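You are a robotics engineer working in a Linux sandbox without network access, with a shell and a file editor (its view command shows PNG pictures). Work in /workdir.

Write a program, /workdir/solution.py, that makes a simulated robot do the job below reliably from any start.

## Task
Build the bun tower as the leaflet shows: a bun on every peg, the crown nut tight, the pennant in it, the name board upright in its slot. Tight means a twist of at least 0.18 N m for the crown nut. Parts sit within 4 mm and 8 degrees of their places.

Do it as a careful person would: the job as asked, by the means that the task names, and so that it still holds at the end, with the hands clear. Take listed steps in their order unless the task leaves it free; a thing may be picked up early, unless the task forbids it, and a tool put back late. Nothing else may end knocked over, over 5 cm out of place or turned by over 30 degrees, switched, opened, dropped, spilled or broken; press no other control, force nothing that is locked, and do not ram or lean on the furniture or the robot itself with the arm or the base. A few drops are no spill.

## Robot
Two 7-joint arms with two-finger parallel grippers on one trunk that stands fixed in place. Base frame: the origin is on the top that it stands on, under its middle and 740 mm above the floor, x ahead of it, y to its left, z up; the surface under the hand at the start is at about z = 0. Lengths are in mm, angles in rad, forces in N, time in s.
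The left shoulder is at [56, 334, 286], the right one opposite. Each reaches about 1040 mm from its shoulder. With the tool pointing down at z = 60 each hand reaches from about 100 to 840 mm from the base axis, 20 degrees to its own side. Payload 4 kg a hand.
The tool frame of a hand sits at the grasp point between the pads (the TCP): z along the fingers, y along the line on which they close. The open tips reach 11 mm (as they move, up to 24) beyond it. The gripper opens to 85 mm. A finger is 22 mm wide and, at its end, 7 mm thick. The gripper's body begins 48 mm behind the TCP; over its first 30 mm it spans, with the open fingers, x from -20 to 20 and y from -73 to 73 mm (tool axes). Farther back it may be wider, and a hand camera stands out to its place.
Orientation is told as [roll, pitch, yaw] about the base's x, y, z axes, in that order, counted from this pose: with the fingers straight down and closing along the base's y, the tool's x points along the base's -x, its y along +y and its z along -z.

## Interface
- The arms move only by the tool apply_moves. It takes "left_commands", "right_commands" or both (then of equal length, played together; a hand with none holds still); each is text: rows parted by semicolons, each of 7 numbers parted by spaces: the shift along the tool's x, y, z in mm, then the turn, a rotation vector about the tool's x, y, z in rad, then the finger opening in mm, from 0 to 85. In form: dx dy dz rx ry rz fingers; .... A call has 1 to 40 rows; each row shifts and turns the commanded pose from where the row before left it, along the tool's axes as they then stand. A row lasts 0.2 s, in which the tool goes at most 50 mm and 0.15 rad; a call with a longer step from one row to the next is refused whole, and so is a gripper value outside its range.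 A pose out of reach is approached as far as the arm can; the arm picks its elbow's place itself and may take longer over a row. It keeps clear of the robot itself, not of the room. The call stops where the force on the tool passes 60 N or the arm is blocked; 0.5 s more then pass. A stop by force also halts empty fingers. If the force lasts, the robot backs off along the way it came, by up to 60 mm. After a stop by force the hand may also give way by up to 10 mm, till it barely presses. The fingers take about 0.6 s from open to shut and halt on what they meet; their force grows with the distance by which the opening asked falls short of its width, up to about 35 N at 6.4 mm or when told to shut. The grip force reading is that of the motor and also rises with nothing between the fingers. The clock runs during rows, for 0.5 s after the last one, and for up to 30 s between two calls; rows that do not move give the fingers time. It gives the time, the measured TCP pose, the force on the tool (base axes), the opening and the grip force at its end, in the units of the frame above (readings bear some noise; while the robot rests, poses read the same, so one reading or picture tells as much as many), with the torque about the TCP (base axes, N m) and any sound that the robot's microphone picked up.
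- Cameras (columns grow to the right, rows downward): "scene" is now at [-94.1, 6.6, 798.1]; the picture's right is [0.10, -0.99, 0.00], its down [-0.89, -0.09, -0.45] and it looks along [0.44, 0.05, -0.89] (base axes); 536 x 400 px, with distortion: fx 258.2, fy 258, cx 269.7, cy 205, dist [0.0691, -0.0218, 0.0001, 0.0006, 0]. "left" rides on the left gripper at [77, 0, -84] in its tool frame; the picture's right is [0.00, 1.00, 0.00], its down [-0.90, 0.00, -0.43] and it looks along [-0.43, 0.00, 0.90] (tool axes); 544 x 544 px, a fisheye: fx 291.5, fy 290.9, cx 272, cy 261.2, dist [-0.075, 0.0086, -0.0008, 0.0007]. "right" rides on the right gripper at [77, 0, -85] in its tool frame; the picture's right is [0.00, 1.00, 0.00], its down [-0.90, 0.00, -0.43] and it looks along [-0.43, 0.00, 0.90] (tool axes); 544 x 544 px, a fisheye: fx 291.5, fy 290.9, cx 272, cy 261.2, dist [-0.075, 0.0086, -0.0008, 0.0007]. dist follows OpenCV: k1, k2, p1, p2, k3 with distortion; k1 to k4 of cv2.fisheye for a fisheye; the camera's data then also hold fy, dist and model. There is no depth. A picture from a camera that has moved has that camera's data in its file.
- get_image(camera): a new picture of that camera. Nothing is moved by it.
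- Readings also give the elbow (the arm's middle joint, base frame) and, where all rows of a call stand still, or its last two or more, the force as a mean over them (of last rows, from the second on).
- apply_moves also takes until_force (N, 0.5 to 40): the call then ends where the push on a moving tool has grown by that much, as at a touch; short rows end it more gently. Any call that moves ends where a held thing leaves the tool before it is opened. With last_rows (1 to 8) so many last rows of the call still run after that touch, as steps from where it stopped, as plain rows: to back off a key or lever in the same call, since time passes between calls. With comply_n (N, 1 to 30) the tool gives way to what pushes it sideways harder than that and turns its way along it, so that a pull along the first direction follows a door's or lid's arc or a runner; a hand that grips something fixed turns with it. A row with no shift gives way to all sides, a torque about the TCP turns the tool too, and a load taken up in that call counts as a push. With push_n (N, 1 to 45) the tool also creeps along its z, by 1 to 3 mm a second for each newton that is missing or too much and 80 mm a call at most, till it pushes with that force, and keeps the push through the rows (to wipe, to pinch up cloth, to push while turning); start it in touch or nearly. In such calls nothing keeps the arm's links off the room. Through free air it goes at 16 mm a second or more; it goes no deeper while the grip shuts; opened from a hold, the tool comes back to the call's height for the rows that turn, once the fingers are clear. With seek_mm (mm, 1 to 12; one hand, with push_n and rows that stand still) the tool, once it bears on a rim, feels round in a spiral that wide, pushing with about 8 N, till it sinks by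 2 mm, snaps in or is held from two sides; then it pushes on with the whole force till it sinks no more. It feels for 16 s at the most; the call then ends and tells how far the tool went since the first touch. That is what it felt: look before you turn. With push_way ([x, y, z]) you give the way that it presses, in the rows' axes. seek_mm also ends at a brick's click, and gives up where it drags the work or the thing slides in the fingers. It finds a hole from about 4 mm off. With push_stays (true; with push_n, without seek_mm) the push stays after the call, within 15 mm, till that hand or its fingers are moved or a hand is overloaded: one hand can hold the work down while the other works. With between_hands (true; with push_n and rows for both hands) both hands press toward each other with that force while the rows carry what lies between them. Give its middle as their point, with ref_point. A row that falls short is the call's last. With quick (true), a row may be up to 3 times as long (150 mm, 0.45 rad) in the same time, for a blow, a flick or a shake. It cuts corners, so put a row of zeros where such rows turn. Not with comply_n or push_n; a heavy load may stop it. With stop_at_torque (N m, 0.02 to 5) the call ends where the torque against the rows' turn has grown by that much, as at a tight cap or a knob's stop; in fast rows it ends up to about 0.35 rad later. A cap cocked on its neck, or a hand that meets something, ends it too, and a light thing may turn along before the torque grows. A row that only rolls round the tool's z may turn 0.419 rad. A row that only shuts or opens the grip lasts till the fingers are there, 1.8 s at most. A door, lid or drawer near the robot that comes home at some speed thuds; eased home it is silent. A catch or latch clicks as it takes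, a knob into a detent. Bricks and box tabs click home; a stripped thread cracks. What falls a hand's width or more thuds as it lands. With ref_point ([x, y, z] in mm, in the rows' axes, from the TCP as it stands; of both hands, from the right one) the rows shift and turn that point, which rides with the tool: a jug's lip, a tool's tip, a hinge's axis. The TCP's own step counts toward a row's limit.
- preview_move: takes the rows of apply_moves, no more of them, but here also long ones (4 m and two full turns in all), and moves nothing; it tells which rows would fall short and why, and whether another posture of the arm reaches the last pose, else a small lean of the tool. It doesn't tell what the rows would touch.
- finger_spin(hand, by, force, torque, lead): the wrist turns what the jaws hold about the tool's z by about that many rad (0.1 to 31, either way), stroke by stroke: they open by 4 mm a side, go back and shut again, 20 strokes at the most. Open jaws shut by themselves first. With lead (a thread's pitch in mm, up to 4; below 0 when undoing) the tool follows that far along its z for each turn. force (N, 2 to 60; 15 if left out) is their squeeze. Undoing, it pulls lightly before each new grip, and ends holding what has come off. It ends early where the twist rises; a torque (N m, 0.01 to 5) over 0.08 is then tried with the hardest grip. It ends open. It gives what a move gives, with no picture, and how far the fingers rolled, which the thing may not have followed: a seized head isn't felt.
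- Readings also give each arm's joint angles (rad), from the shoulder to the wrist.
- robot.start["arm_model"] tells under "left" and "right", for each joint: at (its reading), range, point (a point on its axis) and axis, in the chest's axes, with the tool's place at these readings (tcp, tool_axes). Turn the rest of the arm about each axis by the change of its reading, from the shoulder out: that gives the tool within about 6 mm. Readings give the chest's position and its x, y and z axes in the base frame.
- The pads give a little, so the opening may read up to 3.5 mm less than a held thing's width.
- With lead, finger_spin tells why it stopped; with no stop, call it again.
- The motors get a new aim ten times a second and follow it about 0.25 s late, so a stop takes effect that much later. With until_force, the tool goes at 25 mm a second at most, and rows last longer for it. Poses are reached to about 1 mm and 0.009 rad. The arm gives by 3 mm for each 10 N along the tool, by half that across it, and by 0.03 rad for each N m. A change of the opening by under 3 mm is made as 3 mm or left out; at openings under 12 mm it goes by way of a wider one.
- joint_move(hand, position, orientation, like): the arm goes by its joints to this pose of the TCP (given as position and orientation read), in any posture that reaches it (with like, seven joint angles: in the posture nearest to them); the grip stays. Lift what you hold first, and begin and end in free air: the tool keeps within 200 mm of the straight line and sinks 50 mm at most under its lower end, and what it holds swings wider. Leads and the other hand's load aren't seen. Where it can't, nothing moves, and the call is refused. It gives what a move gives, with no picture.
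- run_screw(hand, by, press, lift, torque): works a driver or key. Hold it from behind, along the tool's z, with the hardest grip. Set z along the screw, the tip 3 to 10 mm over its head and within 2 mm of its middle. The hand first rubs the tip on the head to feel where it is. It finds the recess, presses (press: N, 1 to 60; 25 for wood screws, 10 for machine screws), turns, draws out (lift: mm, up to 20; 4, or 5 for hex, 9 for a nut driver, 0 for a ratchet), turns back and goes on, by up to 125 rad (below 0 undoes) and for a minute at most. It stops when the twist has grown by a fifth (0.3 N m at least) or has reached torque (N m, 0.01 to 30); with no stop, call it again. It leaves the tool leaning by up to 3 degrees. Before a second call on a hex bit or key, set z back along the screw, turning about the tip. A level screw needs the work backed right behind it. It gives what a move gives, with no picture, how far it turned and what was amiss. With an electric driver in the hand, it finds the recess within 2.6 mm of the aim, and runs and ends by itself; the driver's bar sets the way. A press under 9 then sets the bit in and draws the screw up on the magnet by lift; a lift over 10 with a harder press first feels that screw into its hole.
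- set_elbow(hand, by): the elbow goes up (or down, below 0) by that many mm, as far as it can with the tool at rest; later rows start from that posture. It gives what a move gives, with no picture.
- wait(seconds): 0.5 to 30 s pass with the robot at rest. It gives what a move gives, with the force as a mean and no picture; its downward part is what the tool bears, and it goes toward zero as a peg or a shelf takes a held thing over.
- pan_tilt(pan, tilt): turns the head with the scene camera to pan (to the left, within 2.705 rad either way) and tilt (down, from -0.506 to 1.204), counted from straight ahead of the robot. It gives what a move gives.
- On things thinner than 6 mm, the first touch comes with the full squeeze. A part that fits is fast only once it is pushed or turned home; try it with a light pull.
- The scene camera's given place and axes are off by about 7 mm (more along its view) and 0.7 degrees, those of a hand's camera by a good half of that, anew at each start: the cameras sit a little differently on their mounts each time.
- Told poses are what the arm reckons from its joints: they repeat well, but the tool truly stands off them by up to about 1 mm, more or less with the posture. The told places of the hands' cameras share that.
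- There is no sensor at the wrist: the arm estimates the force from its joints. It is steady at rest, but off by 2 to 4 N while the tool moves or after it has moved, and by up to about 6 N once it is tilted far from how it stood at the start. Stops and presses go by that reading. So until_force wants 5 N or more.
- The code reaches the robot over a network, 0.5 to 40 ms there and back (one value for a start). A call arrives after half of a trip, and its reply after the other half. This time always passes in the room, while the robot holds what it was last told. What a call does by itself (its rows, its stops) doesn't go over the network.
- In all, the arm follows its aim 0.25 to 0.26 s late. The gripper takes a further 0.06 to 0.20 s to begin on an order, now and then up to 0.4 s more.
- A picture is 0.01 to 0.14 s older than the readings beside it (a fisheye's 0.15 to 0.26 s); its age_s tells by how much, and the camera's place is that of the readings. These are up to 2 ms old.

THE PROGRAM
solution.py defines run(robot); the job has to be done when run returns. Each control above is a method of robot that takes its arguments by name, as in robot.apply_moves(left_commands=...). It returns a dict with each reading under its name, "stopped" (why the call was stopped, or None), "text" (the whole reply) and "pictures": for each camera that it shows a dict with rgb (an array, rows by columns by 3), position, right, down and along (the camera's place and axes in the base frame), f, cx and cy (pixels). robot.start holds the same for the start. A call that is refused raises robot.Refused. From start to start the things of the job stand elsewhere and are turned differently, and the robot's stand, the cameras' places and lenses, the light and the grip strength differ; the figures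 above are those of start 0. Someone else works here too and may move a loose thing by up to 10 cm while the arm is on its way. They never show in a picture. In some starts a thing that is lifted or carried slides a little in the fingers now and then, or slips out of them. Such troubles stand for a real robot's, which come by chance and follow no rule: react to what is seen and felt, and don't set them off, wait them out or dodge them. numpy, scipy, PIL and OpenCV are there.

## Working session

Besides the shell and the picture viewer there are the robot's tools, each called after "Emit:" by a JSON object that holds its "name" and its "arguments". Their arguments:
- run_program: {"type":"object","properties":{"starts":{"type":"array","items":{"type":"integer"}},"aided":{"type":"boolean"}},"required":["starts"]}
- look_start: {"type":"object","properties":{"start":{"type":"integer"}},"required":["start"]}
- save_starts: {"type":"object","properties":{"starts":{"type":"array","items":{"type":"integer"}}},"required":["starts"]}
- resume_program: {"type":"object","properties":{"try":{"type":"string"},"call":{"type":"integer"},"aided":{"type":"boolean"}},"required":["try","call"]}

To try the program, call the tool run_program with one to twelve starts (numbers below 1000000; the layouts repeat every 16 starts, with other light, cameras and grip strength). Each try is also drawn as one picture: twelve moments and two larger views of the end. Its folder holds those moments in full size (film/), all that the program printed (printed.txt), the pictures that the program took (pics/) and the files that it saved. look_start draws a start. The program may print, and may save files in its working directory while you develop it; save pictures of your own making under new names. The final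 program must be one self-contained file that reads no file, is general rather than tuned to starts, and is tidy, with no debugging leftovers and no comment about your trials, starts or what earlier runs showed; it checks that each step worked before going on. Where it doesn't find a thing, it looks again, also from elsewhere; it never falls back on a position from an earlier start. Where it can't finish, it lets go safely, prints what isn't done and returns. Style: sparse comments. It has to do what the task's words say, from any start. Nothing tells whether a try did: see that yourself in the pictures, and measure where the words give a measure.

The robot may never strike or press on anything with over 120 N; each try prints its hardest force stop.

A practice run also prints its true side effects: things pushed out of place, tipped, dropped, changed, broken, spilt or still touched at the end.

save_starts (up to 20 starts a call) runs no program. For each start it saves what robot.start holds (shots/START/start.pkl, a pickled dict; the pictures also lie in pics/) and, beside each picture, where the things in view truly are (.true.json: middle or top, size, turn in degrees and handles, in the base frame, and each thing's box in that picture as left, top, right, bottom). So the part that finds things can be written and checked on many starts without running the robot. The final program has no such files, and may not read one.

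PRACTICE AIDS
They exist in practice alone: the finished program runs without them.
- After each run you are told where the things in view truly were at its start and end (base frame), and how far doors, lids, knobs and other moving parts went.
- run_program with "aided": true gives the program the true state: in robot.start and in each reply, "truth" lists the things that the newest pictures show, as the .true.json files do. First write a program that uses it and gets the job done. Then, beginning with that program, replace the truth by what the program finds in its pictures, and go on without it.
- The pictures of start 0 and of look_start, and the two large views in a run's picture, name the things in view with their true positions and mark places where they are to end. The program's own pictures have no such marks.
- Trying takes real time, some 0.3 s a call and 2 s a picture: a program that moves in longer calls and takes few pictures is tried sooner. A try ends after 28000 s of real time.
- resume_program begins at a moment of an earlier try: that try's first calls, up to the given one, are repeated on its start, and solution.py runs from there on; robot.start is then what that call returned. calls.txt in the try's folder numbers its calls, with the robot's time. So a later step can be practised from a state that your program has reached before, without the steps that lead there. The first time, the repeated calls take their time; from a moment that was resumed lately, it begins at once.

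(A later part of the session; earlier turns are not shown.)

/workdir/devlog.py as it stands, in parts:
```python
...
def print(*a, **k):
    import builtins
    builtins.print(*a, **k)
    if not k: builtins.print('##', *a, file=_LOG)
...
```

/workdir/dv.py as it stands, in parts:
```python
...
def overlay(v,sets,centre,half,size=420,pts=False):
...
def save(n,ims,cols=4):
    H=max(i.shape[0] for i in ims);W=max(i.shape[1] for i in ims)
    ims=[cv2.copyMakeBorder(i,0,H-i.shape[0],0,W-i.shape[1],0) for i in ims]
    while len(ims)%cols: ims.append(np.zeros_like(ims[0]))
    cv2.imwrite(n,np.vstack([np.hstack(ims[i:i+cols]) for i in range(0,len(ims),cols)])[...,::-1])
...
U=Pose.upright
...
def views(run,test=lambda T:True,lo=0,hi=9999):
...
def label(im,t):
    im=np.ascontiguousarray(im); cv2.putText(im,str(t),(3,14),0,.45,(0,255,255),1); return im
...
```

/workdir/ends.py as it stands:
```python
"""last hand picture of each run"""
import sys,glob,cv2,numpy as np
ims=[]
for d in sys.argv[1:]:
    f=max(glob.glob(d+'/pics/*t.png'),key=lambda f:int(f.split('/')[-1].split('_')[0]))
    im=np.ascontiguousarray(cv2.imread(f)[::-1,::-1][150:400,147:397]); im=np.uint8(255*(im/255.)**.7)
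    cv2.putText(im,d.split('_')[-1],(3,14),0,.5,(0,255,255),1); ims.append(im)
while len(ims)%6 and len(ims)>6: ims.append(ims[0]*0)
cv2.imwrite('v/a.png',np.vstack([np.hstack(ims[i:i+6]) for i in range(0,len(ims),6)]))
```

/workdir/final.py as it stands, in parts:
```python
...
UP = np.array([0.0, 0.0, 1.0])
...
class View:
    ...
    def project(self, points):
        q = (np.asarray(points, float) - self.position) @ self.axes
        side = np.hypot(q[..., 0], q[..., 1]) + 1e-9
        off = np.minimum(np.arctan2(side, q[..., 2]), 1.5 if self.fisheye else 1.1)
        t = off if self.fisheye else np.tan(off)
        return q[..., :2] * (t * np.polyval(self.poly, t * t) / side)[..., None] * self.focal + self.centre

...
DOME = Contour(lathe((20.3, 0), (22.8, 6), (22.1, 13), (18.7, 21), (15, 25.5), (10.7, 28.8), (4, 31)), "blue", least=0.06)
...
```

View /workdir/v/a.png

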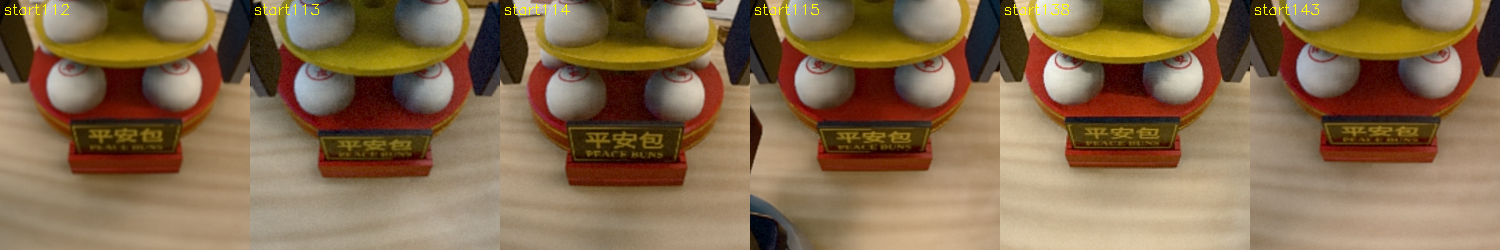

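Emit:
{"name": "run_program", "arguments": {"starts": [116,117,118,119,120,121]}}

```text
start 116: the program ran to its end; ended at 1521 s after 533 calls; force stops 0; side effects: none; picture: runs/041_start116/film.png
truly, at the start (base frame, mm): bun tower base middle [369.0, -50.0, 92.0], turned -85.0 degrees; wide tower tier middle [249.0, -285.0, 26.0], turned -22.0 degrees; small tower tier middle [552.0, -391.0, 26.0], turned 27.0 degrees; model bun middle [406.0, 220.0, 16.0], turned -6.0 degrees; model bun middle [328.0, 301.0, 16.0], turned -150.0 degrees; model bun middle [271.0, 390.0, 16.0], turned -106.0 degrees; model bun middle [310.0, 207.0, 16.0], turned -175.0 degrees; model bun middle [164.0, -48.0, 16.0], turned 175.0 degrees; model bun middle [168.0, 53.0, 16.0], turned 177.0 degrees; model bun middle [455.0, 128.0, 16.0], turned -35.0 degrees; model bun middle [498.0, 245.0, 16.0], turned 87.0 degrees; model bun middle [319.0, 104.0, 16.0], turned 144.0 degrees; model bun middle [186.0, 175.0, 16.0], turned -176.0 degrees; model bun middle [631.0, 280.0, 16.0], turned -71.0 degrees; model bun middle [166.0, 256.0, 16.0], turned -101.0 degrees; pennant middle [552.0, -278.0, 43.0], turned 3.0 degrees
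truly, at the end (base frame, mm): bun tower base middle [369.0, -50.0, 92.0], turned -85.0 degrees; wide tower tier middle [380.0, -49.0, 96.0], turned 5.0 degrees; small tower tier middle [380.0, -49.0, 148.0], turned 36.0 degrees; model bun middle [405.0, -108.0, 40.0], turned -61.0 degrees; model bun middle [348.0, -88.0, 92.0], turned 139.0 degrees; model bun middle [357.0, -16.0, 144.0], turned -151.0 degrees; model bun middle [332.0, -91.0, 40.0], turned 125.0 degrees; model bun middle [326.0, -16.0, 40.0], turned 75.0 degrees; model bun middle [363.0, -85.0, 144.0], turned 58.0 degrees; model bun middle [342.0, -16.0, 92.0], turned 2.0 degrees; model bun middle [444.0, -44.0, 40.0], turned 133.0 degrees; model bun middle [413.0, -10.0, 92.0], turned 129.0 degrees; model bun middle [420.0, -45.0, 144.0], turned 173.0 degrees; model bun middle [419.0, -81.0, 92.0], turned -124.0 degrees; pennant middle [381.0, -72.0, 223.0], turned -86.0 degrees; name board middle [276.0, -58.0, 30.0], turned -85.0 degrees
bun: it did not come up
bun: it fell from the fingers
bun: the left arm stopped on its way
bun: it fell from the fingers
bun: the right arm stopped on its way
bun: it fell from the fingers
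bun: the left arm stopped on its way
bun: it fell from the fingers
The bun tower is built.

start 117: the program ran to its end; ended at 1032 s after 353 calls; force stops 0; side effects: none; picture: runs/041_start117/film.png
truly, at the start (base frame, mm): bun tower base middle [335.0, -268.0, 92.0], turned -85.0 degrees; wide tower tier middle [108.0, -504.0, 26.0], turned -83.0 degrees; small tower tier middle [410.0, -611.0, 26.0], turned 176.0 degrees; model bun middle [123.0, -251.0, 16.0], turned -18.0 degrees; model bun middle [108.0, 84.0, 16.0], turned 81.0 degrees; model bun middle [328.0, -31.0, 16.0], turned -1.0 degrees; model bun middle [31.0, -121.0, 16.0], turned 126.0 degrees; model bun middle [251.0, -422.0, 16.0], turned 101.0 degrees; model bun middle [338.0, 79.0, 16.0], turned -57.0 degrees; model bun middle [509.0, 27.0, 16.0], turned -61.0 degrees; model bun middle [431.0, 113.0, 16.0], turned -58.0 degrees; model bun middle [301.0, -124.0, 16.0], turned 139.0 degrees; model bun middle [181.0, -86.0, 16.0], turned 37.0 degrees; model bun middle [435.0, 21.0, 16.0], turned 29.0 degrees; model bun middle [439.0, -62.0, 16.0], turned 174.0 degrees; pennant middle [354.0, -508.0, 43.0], turned -26.0 degrees
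truly, at the end (base frame, mm): bun tower base middle [335.0, -266.0, 92.0], turned -85.0 degrees; wide tower tier middle [346.0, -265.0, 96.0], turned 7.0 degrees; small tower tier middle [345.0, -265.0, 148.0], turned -83.0 degrees; model bun middle [371.0, -325.0, 40.0], turned -49.0 degrees; model bun middle [330.0, -302.0, 144.0], turned 76.0 degrees; model bun middle [297.0, -307.0, 40.0], turned -46.0 degrees; model bun middle [385.0, -260.0, 144.0], turned -39.0 degrees; model bun middle [359.0, -203.0, 40.0], turned 135.0 degrees; model bun middle [385.0, -297.0, 92.0], turned -109.0 degrees; model bun middle [314.0, -306.0, 92.0], turned -100.0 degrees; model bun middle [321.0, -233.0, 144.0], turned -80.0 degrees; model bun middle [409.0, -259.0, 40.0], turned 174.0 degrees; model bun middle [377.0, -225.0, 92.0], turned 26.0 degrees; model bun middle [306.0, -234.0, 92.0], turned -8.0 degrees; model bun middle [290.0, -232.0, 40.0], turned 59.0 degrees; pennant middle [348.0, -288.0, 223.0], turned -85.0 degrees
bun: it is not where it was
name board: it is not where it was
The bun tower is built.

start 118: the program ran to its end; ended at 921 s after 319 calls; force stops 0; side effects: none; picture: runs/041_start118/film.png
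truly, at the start (base frame, mm): bun tower base middle [382.0, -3.0, 92.0], turned -95.0 degrees; wide tower tier middle [167.0, -204.0, 26.0], turned -93.0 degrees; small tower tier middle [323.0, -404.0, 26.0], turned 153.0 degrees; model bun middle [145.0, -36.0, 16.0], turned -17.0 degrees; model bun middle [222.0, 87.0, 16.0], turned 8.0 degrees; model bun middle [309.0, 336.0, 16.0], turned -120.0 degrees; model bun middle [386.0, 154.0, 16.0], turned 103.0 degrees; model bun middle [302.0, -150.0, 16.0], turned -175.0 degrees; model bun middle [215.0, 258.0, 16.0], turned 52.0 degrees; model bun middle [336.0, 256.0, 16.0], turned 3.0 degrees; model bun middle [329.0, 453.0, 16.0], turned -58.0 degrees; model bun middle [490.0, 141.0, 16.0], turned -80.0 degrees; model bun middle [486.0, 224.0, 16.0], turned 4.0 degrees; model bun middle [194.0, 404.0, 16.0], turned 39.0 degrees; model bun middle [572.0, 298.0, 16.0], turned -174.0 degrees; pennant middle [475.0, -282.0, 43.0], turned -11.0 degrees
truly, at the end (base frame, mm): bun tower base middle [382.0, -4.0, 92.0], turned -95.0 degrees; wide tower tier middle [393.0, -4.0, 96.0], turned 176.0 degrees; small tower tier middle [392.0, -5.0, 148.0], turned -94.0 degrees; model bun middle [431.0, 29.0, 92.0], turned 21.0 degrees; model bun middle [338.0, -37.0, 40.0], turned -42.0 degrees; model bun middle [427.0, -43.0, 92.0], turned -110.0 degrees; model bun middle [457.0, -11.0, 40.0], turned 113.0 degrees; model bun middle [418.0, 55.0, 40.0], turned 180.0 degrees; model bun middle [354.0, -38.0, 92.0], turned 47.0 degrees; model bun middle [359.0, 34.0, 92.0], turned 0.0 degrees; model bun middle [369.0, -38.0, 144.0], turned -107.0 degrees; model bun middle [344.0, 38.0, 40.0], turned -175.0 degrees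; model bun middle [408.0, -67.0, 40.0], turned -76.0 degrees; model bun middle [375.0, 31.0, 144.0], turned -130.0 degrees; model bun middle [432.0, -9.0, 144.0], turned 125.0 degrees; pennant middle [391.0, -27.0, 223.0], turned -96.0 degrees
wide tier: it is not where it was
wide tier: it is not where it was
The bun tower is built.

start 119: the program ran to its end; ended at 993 s after 338 calls; force stops 0; side effects: none; picture: runs/041_start119/film.png
truly, at the start (base frame, mm): bun tower base middle [293.0, -106.0, 92.0], turned -78.0 degrees; wide tower tier middle [355.0, -315.0, 26.0], turned -78.0 degrees; small tower tier middle [447.0, -476.0, 26.0], turned -87.0 degrees; model bun middle [476.0, -158.0, 16.0], turned -142.0 degrees; model bun middle [280.0, 78.0, 16.0], turned -169.0 degrees; model bun middle [201.0, 53.0, 16.0], turned -16.0 degrees; model bun middle [243.0, 235.0, 16.0], turned -13.0 degrees; model bun middle [531.0, 217.0, 16.0], turned -123.0 degrees; model bun middle [109.0, 21.0, 16.0], turned -96.0 degrees; model bun middle [437.0, 30.0, 16.0], turned 162.0 degrees; model bun middle [53.0, 195.0, 16.0], turned 75.0 degrees; model bun middle [312.0, 156.0, 16.0], turned 18.0 degrees; model bun middle [463.0, 321.0, 16.0], turned -178.0 degrees; model bun middle [188.0, 350.0, 16.0], turned 124.0 degrees; model bun middle [361.0, 46.0, 16.0], turned 11.0 degrees; pennant middle [523.0, -325.0, 43.0], turned 3.0 degrees
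truly, at the end (base frame, mm): bun tower base middle [293.0, -107.0, 92.0], turned -80.0 degrees; wide tower tier middle [303.0, -104.0, 96.0], turned 10.0 degrees; small tower tier middle [303.0, -105.0, 148.0], turned -81.0 degrees; model bun middle [312.0, -42.0, 40.0], turned -149.0 degrees; model bun middle [246.0, -77.0, 40.0], turned 67.0 degrees; model bun middle [259.0, -151.0, 40.0], turned -95.0 degrees; model bun middle [275.0, -146.0, 92.0], turned -91.0 degrees; model bun middle [342.0, -99.0, 144.0], turned -105.0 degrees; model bun middle [333.0, -62.0, 92.0], turned -101.0 degrees; model bun middle [333.0, -162.0, 40.0], turned 143.0 degrees; model bun middle [346.0, -133.0, 92.0], turned 132.0 degrees; model bun middle [262.0, -75.0, 92.0], turned 0.0 degrees; model bun middle [277.0, -74.0, 144.0], turned 139.0 degrees; model bun middle [289.0, -142.0, 144.0], turned 64.0 degrees; model bun middle [366.0, -94.0, 40.0], turned 35.0 degrees; pennant middle [306.0, -127.0, 224.0], turned -80.0 degrees
The bun tower is built.

start 120: the program ran to its end; ended at 960 s after 308 calls; force stops 0; side effects: none; picture: runs/041_start120/film.png
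truly, at the start (base frame, mm): bun tower base middle [353.0, -28.0, 92.0], turned -92.0 degrees; wide tower tier middle [258.0, -252.0, 26.0], turned -156.0 degrees; small tower tier middle [482.0, -415.0, 26.0], turned 6.0 degrees; model bun middle [125.0, -52.0, 16.0], turned -6.0 degrees; model bun middle [112.0, 55.0, 16.0], turned 112.0 degrees; model bun middle [278.0, 275.0, 16.0], turned -48.0 degrees; model bun middle [131.0, 186.0, 16.0], turned -168.0 degrees; model bun middle [535.0, 176.0, 16.0], turned 170.0 degrees; model bun middle [315.0, 122.0, 16.0], turned -177.0 degrees; model bun middle [591.0, 332.0, 16.0], turned -34.0 degrees; model bun middle [467.0, 107.0, 16.0], turned 100.0 degrees; model bun middle [200.0, 100.0, 16.0], turned 80.0 degrees; model bun middle [364.0, 194.0, 16.0], turned -125.0 degrees; model bun middle [193.0, 274.0, 16.0], turned -40.0 degrees; model bun middle [318.0, 366.0, 16.0], turned -24.0 degrees; pennant middle [434.0, -283.0, 43.0], turned -20.0 degrees
truly, at the end (base frame, mm): bun tower base middle [353.0, -28.0, 92.0], turned -92.0 degrees; wide tower tier middle [364.0, -29.0, 96.0], turned 178.0 degrees; small tower tier middle [364.0, -29.0, 148.0], turned 27.0 degrees; model bun middle [382.0, -91.0, 40.0], turned -22.0 degrees; model bun middle [402.0, 6.0, 92.0], turned 87.0 degrees; model bun middle [327.0, -63.0, 92.0], turned -4.0 degrees; model bun middle [400.0, -66.0, 92.0], turned -140.0 degrees; model bun middle [330.0, 8.0, 92.0], turned 154.0 degrees; model bun middle [314.0, 11.0, 40.0], turned -75.0 degrees; model bun middle [343.0, -63.0, 144.0], turned -157.0 degrees; model bun middle [428.0, -32.0, 40.0], turned 127.0 degrees; model bun middle [386.0, 32.0, 40.0], turned 76.0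 degrees; model bun middle [311.0, -64.0, 40.0], turned 157.0 degrees; model bun middle [405.0, -31.0, 144.0], turned -152.0 degrees; model bun middle [347.0, 6.0, 144.0], turned -86.0 degrees; pennant middle [362.0, -51.0, 223.0], turned -93.0 degrees
bun: it is not where it was
The bun tower is built.

start 121: the program ran to its end; ended at 1018 s after 346 calls; force stops 0; side effects: none; picture: runs/041_start121/film.png
truly, at the start (base frame, mm): bun tower base middle [374.0, -291.0, 92.0], turned -94.0 degrees; wide tower tier middle [83.0, -549.0, 26.0], turned 47.0 degrees; small tower tier middle [464.0, -673.0, 26.0], turned -155.0 degrees; model bun middle [174.0, -164.0, 16.0], turned 135.0 degrees; model bun middle [305.0, -106.0, 16.0], turned -2.0 degrees; model bun middle [120.0, 128.0, 16.0], turned -81.0 degrees; model bun middle [211.0, 116.0, 16.0], turned -117.0 degrees; model bun middle [348.0, 180.0, 16.0], turned -130.0 degrees; model bun middle [343.0, 33.0, 16.0], turned -164.0 degrees; model bun middle [434.0, -60.0, 16.0], turned -60.0 degrees; model bun middle [215.0, 194.0, 16.0], turned -162.0 degrees; model bun middle [580.0, 41.0, 16.0], turned -130.0 degrees; model bun middle [126.0, -44.0, 16.0], turned -26.0 degrees; model bun middle [213.0, -71.0, 16.0], turned 52.0 degrees; model bun middle [494.0, 87.0, 16.0], turned 66.0 degrees; pennant middle [369.0, -533.0, 43.0], turned -25.0 degrees
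truly, at the end (base frame, mm): bun tower base middle [374.0, -291.0, 92.0], turned -94.0 degrees; wide tower tier middle [385.0, -292.0, 96.0], turned 87.0 degrees; small tower tier middle [384.0, -292.0, 148.0], turned -94.0 degrees; model bun middle [336.0, -251.0, 40.0], turned 135.0 degrees; model bun middle [449.0, -296.0, 40.0], turned -66.0 degrees; model bun middle [367.0, -256.0, 144.0], turned 156.0 degrees; model bun middle [419.0, -330.0, 92.0], turned 177.0 degrees; model bun middle [425.0, -294.0, 144.0], turned 151.0 degrees; model bun middle [401.0, -353.0, 40.0], turned 73.0 degrees; model bun middle [409.0, -232.0, 40.0], turned -64.0 degrees; model bun middle [362.0, -325.0, 144.0], turned 133.0 degrees; model bun middle [351.0, -254.0, 92.0], turned -155.0 degrees; model bun middle [423.0, -257.0, 92.0], turned -21.0 degrees; model bun middle [331.0, -326.0, 40.0], turned 34.0 degrees; model bun middle [346.0, -326.0, 92.0], turned 18.0 degrees; pennant middle [383.0, -314.0, 223.0], turned -95.0 degrees
bun: it did not come up
bun: it fell from the fingers
The bun tower is built.
```

```bash
cd /workdir; python3 ends.py runs/041_*; cp -r runs/041_* keep/ 2>/dev/null; ls runs/041_start116 runs/041_start116/film; md5sum solution.py
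```

```text
runs/041_start116:
calls.txt
film
film.png
pics
printed.txt
solution.py

runs/041_start116/film:
00_0s.png
01_51s.png
02_96s.png
03_144s.png
04_217s.png
05_317s.png
06_471s.png
07_652s.png
08_909s.png
09_1069s.png
10_1287s.png
11_1521s.png
4b714005a5995da58021704f9bccac33  solution.py
```

View /workdir/v/a.png

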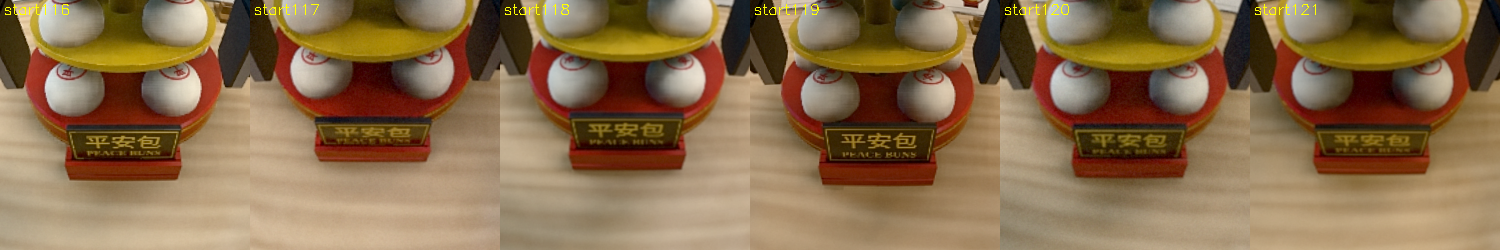

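View /workdir/runs/041_start116/film.png

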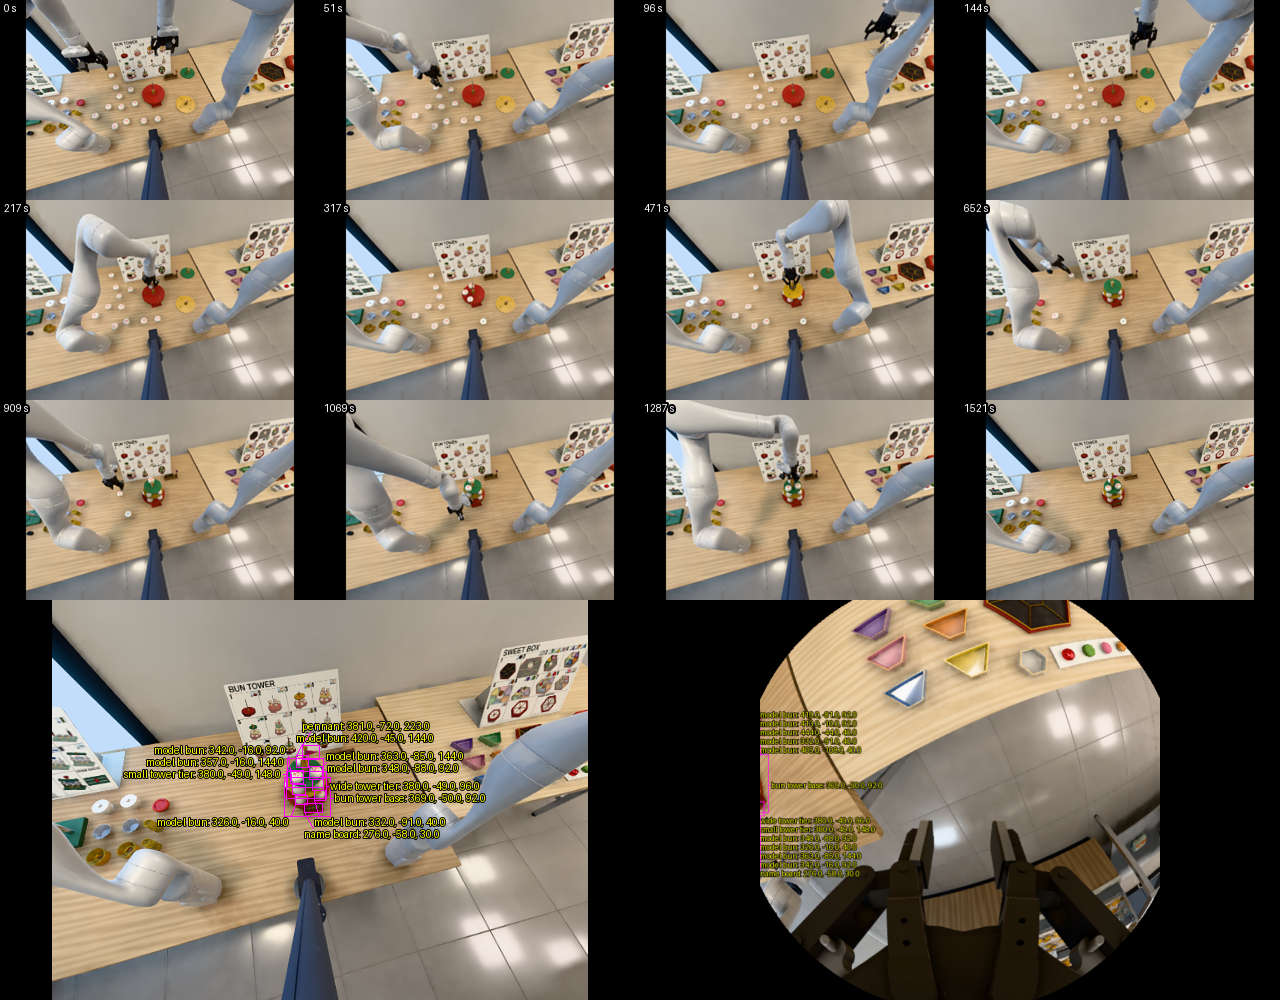

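```bash
cd /workdir; for d in runs/040_* runs/041_*; do echo "$(basename $d) $(grep -c finger_spin $d/calls.txt) $(grep finger_spin $d/calls.txt | tail -1 | cut -c1-220)"; done; sed -n '/def spin/,/^$/p' src/p2_arm.py
cat > t68.py <<'E'
from dv import *
ims=[]; P=np.array([394,14,24.])
for v in views('041_start116',lo=400):
    d=v.position-np.array([380,-49,0]); u=v.project(P)
    if d[1]>120 and np.all((u>60)&(u<480)): ims.append(label(overlay(v,[(DOME.points,U(P))],P+40*UP,130,300),v.k))
save('v/a.png',ims[-4:],4)
E
python3 t68.py
cat > t69.py <<'E'
import numpy as np
D={112:((384,-8,-84),(395,-7,97),(395,-7,36),(396,-29,-85),"379 -43 144;347 -49 40;435 -39 92;457 1 40;371 25 144;338 25 40;421 -65 40;363 -47 92;407 56 40;355 24 92;435 -3 144;427 34 92"),
113:((301,-225,-101),(312,-226,-10),(312,-227,18),(306,-248,-103),"268 -180 40;354 -196 92;374 -239 40;300 -189 144;254 -253 40;320 -290 40;342 -268 92;283 -184 92;343 -171 40;352 -235 144;270 -256 92;286 -257 144"),
114:((318,-116,-88),(328,-116,3),(328,-116,-88),(329,-138,-90),"294 -154 92;275 -80 40;308 -82 144;367 -150 92;393 -113 40;369 -115 144;363 -78 92;291 -81 92;351 -176 40;346 -55 40;278 -155 40;310 -152 144"),
115:((194,-65,-84),(205,-65,-86),(205,-65,37),(208,-86,-85),"231 -123 40;149 -32 40;269 -58 40;181 -34 144;219 -2 40;157 -108 40;189 -102 144;244 -99 92;167 -32 92;239 -26 92;245 -60 144;171 -104 92"),
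138:((368,-92,-84),(379,-91,96),(379,-90,-83),(380,-113,-85),"331 -134 40;418 -85 144;346 -131 92;323 -59 40;412 -51 92;442 -84 40;392 -28 40;339 -58 92;419 -123 92;362 -127 144;405 -149 40;355 -58 144"),
143:((269,-564,-95),(280,-565,-4),(280,-564,27),(278,-587,-94),"226 -597 40;320 -567 144;231 -523 40;320 -531 92;305 -506 40;343 -570 40;295 -627 40;247 -525 92;314 -604 92;242 -598 92;258 -597 144;262 -529 144"),
116:((369,-50,-85),(380,-49,5),(380,-49,36),(381,-72,-86),"405 -108 40;348 -88 92;357 -16 144;332 -91 40;326 -16 40;363 -85 144;342 -16 92;444 -44 40;413 -10 92;420 -45 144;419 -81 92"),
117:((335,-266,-85),(346,-265,7),(345,-265,-83),(348,-288,-85),"371 -325 40;330 -302 144;297 -307 40;385 -260 144;359 -203 40;385 -297 92;314 -306 92;321 -233 144;409 -259 40;377 -225 92;306 -234 92;290 -232 40"),
118:((382,-4,-95),(393,-4,176),(392,-5,-94),(391,-27,-96),"431 29 92;338 -37 40;427 -43 92;457 -11 40;418 55 40;354 -38 92;359 34 92;369 -38 144;344 38 40;408 -67 40;375 31 144;432 -9 144"),
119:((293,-107,-80),(303,-104,10),(303,-105,-81),(306,-127,-80),"312 -42 40;246 -77 40;259 -151 40;275 -146 92;342 -99 144;333 -62 92;333 -162 40;346 -133 92;262 -75 92;277 -74 144;289 -142 144;366 -94 40"),
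120:((353,-28,-92),(364,-29,178),(364,-29,27),(362,-51,-93),"382 -91 40;402 6 92;327 -63 92;400 -66 92;330 8 92;314 11 40;343 -63 144;428 -32 40;386 32 40;311 -64 40;405 -31 144;347 6 144"),
121:((374,-291,-94),(385,-292,87),(384,-292,-94),(383,-314,-95),"336 -251 40;449 -296 40;367 -256 144;419 -330 92;425 -294 144;401 -353 40;409 -232 40;362 -325 144;351 -254 92;423 -257 92;331 -326 40;346 -326 92")}
h=lambda a:np.array([np.cos(a),np.sin(a)]); w=lambda a,p:abs((a+p/2)%p-p/2)
for n,(b,wd,sm,pe,s) in D.items():
    a=np.radians(b[2]+90); c=np.array(b[:2])+10.5*h(a); E=[]
    for x,y,z in (map(float,t.split()) for t in s.split(';')):
        k,r,f={40:(5,64.5,0),92:(4,52,np.pi/4),144:(3,40,0)}[z]
        E.append(min(np.linalg.norm(c+r*h(a+f+2*np.pi*i/k)-(x,y)) for i in range(k)))
    print(n,'bun max %.1f mm'%max(E),'tiers %.1f mm'%max(np.linalg.norm(c-wd[:2]),np.linalg.norm(c-sm[:2])),'deg',w(wd[2]-b[2],90),w(sm[2]-b[2],120),w(pe[2]-b[2],360))
E
python3 t69.py
```

```text
040_start112 4 405 1223.9 s finger_spin
040_start113 4 320 1005.7 s finger_spin
040_start114 4 298 886.3 s finger_spin
040_start115 3 306 922.3 s finger_spin
040_start138 4 310 924.1 s finger_spin
040_start143 3 387 1046.0 s finger_spin
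041_start116 4 497 1430.4 s finger_spin
041_start117 4 284 829.6 s finger_spin
041_start118 4 282 830.0 s finger_spin
041_start119 4 302 901.6 s finger_spin
041_start120 4 274 885.8 s finger_spin
041_start121 4 288 870.7 s finger_spin
    def spin(self, angle):
        """Turn the nut; gives how far that takes it down its thread, and whether it ended at the full twist."""
        lead = float(np.copysign(PITCH, angle))
        self.read(self.robot.finger_spin(hand=self.name, by=angle, force=30, torque=TWIST, lead=lead))
        self.aim, self.opening = self.pose, self.gap
        return lead * abs(self.reply["fingers rolled"]) / (2 * np.pi), "twist" in (self.reply["stopped"] or "")

112 bun max 2.1 mm tiers 0.6 mm deg 1.0 0.0 1.0
113 bun max 2.7 mm tiers 1.2 mm deg 1.0 1.0 2.0
114 bun max 1.4 mm tiers 0.6 mm deg 1.0 0.0 2.0
115 bun max 3.1 mm tiers 1.2 mm deg 2.0 1.0 1.0
138 bun max 1.7 mm tiers 1.1 mm deg 0.0 1.0 1.0
143 bun max 2.4 mm tiers 1.1 mm deg 1.0 2.0 1.0
116 bun max 2.4 mm tiers 0.5 mm deg 0.0 1.0 1.0
117 bun max 2.4 mm tiers 0.5 mm deg 2.0 2.0 0.0
118 bun max 2.1 mm tiers 1.1 mm deg 1.0 1.0 1.0
119 bun max 2.3 mm tiers 1.2 mm deg 0.0 1.0 0.0
120 bun max 2.6 mm tiers 0.8 mm deg 0.0 1.0 1.0
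121 bun max 1.6 mm tiers 0.6 mm deg 1.0 0.0 1.0
```

View /workdir/v/a.png

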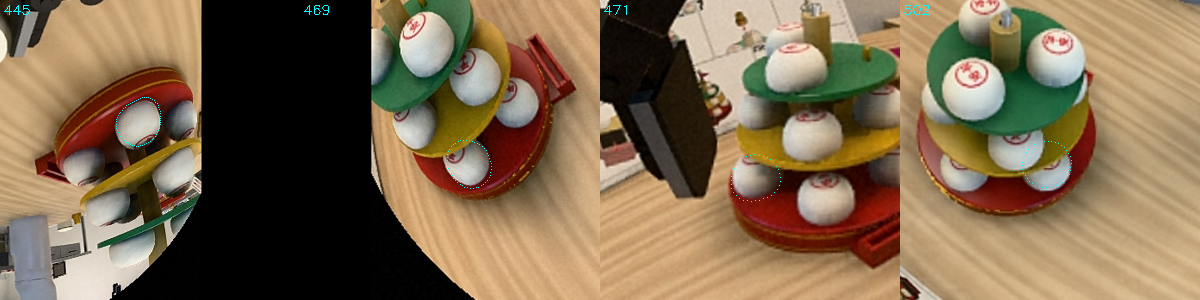

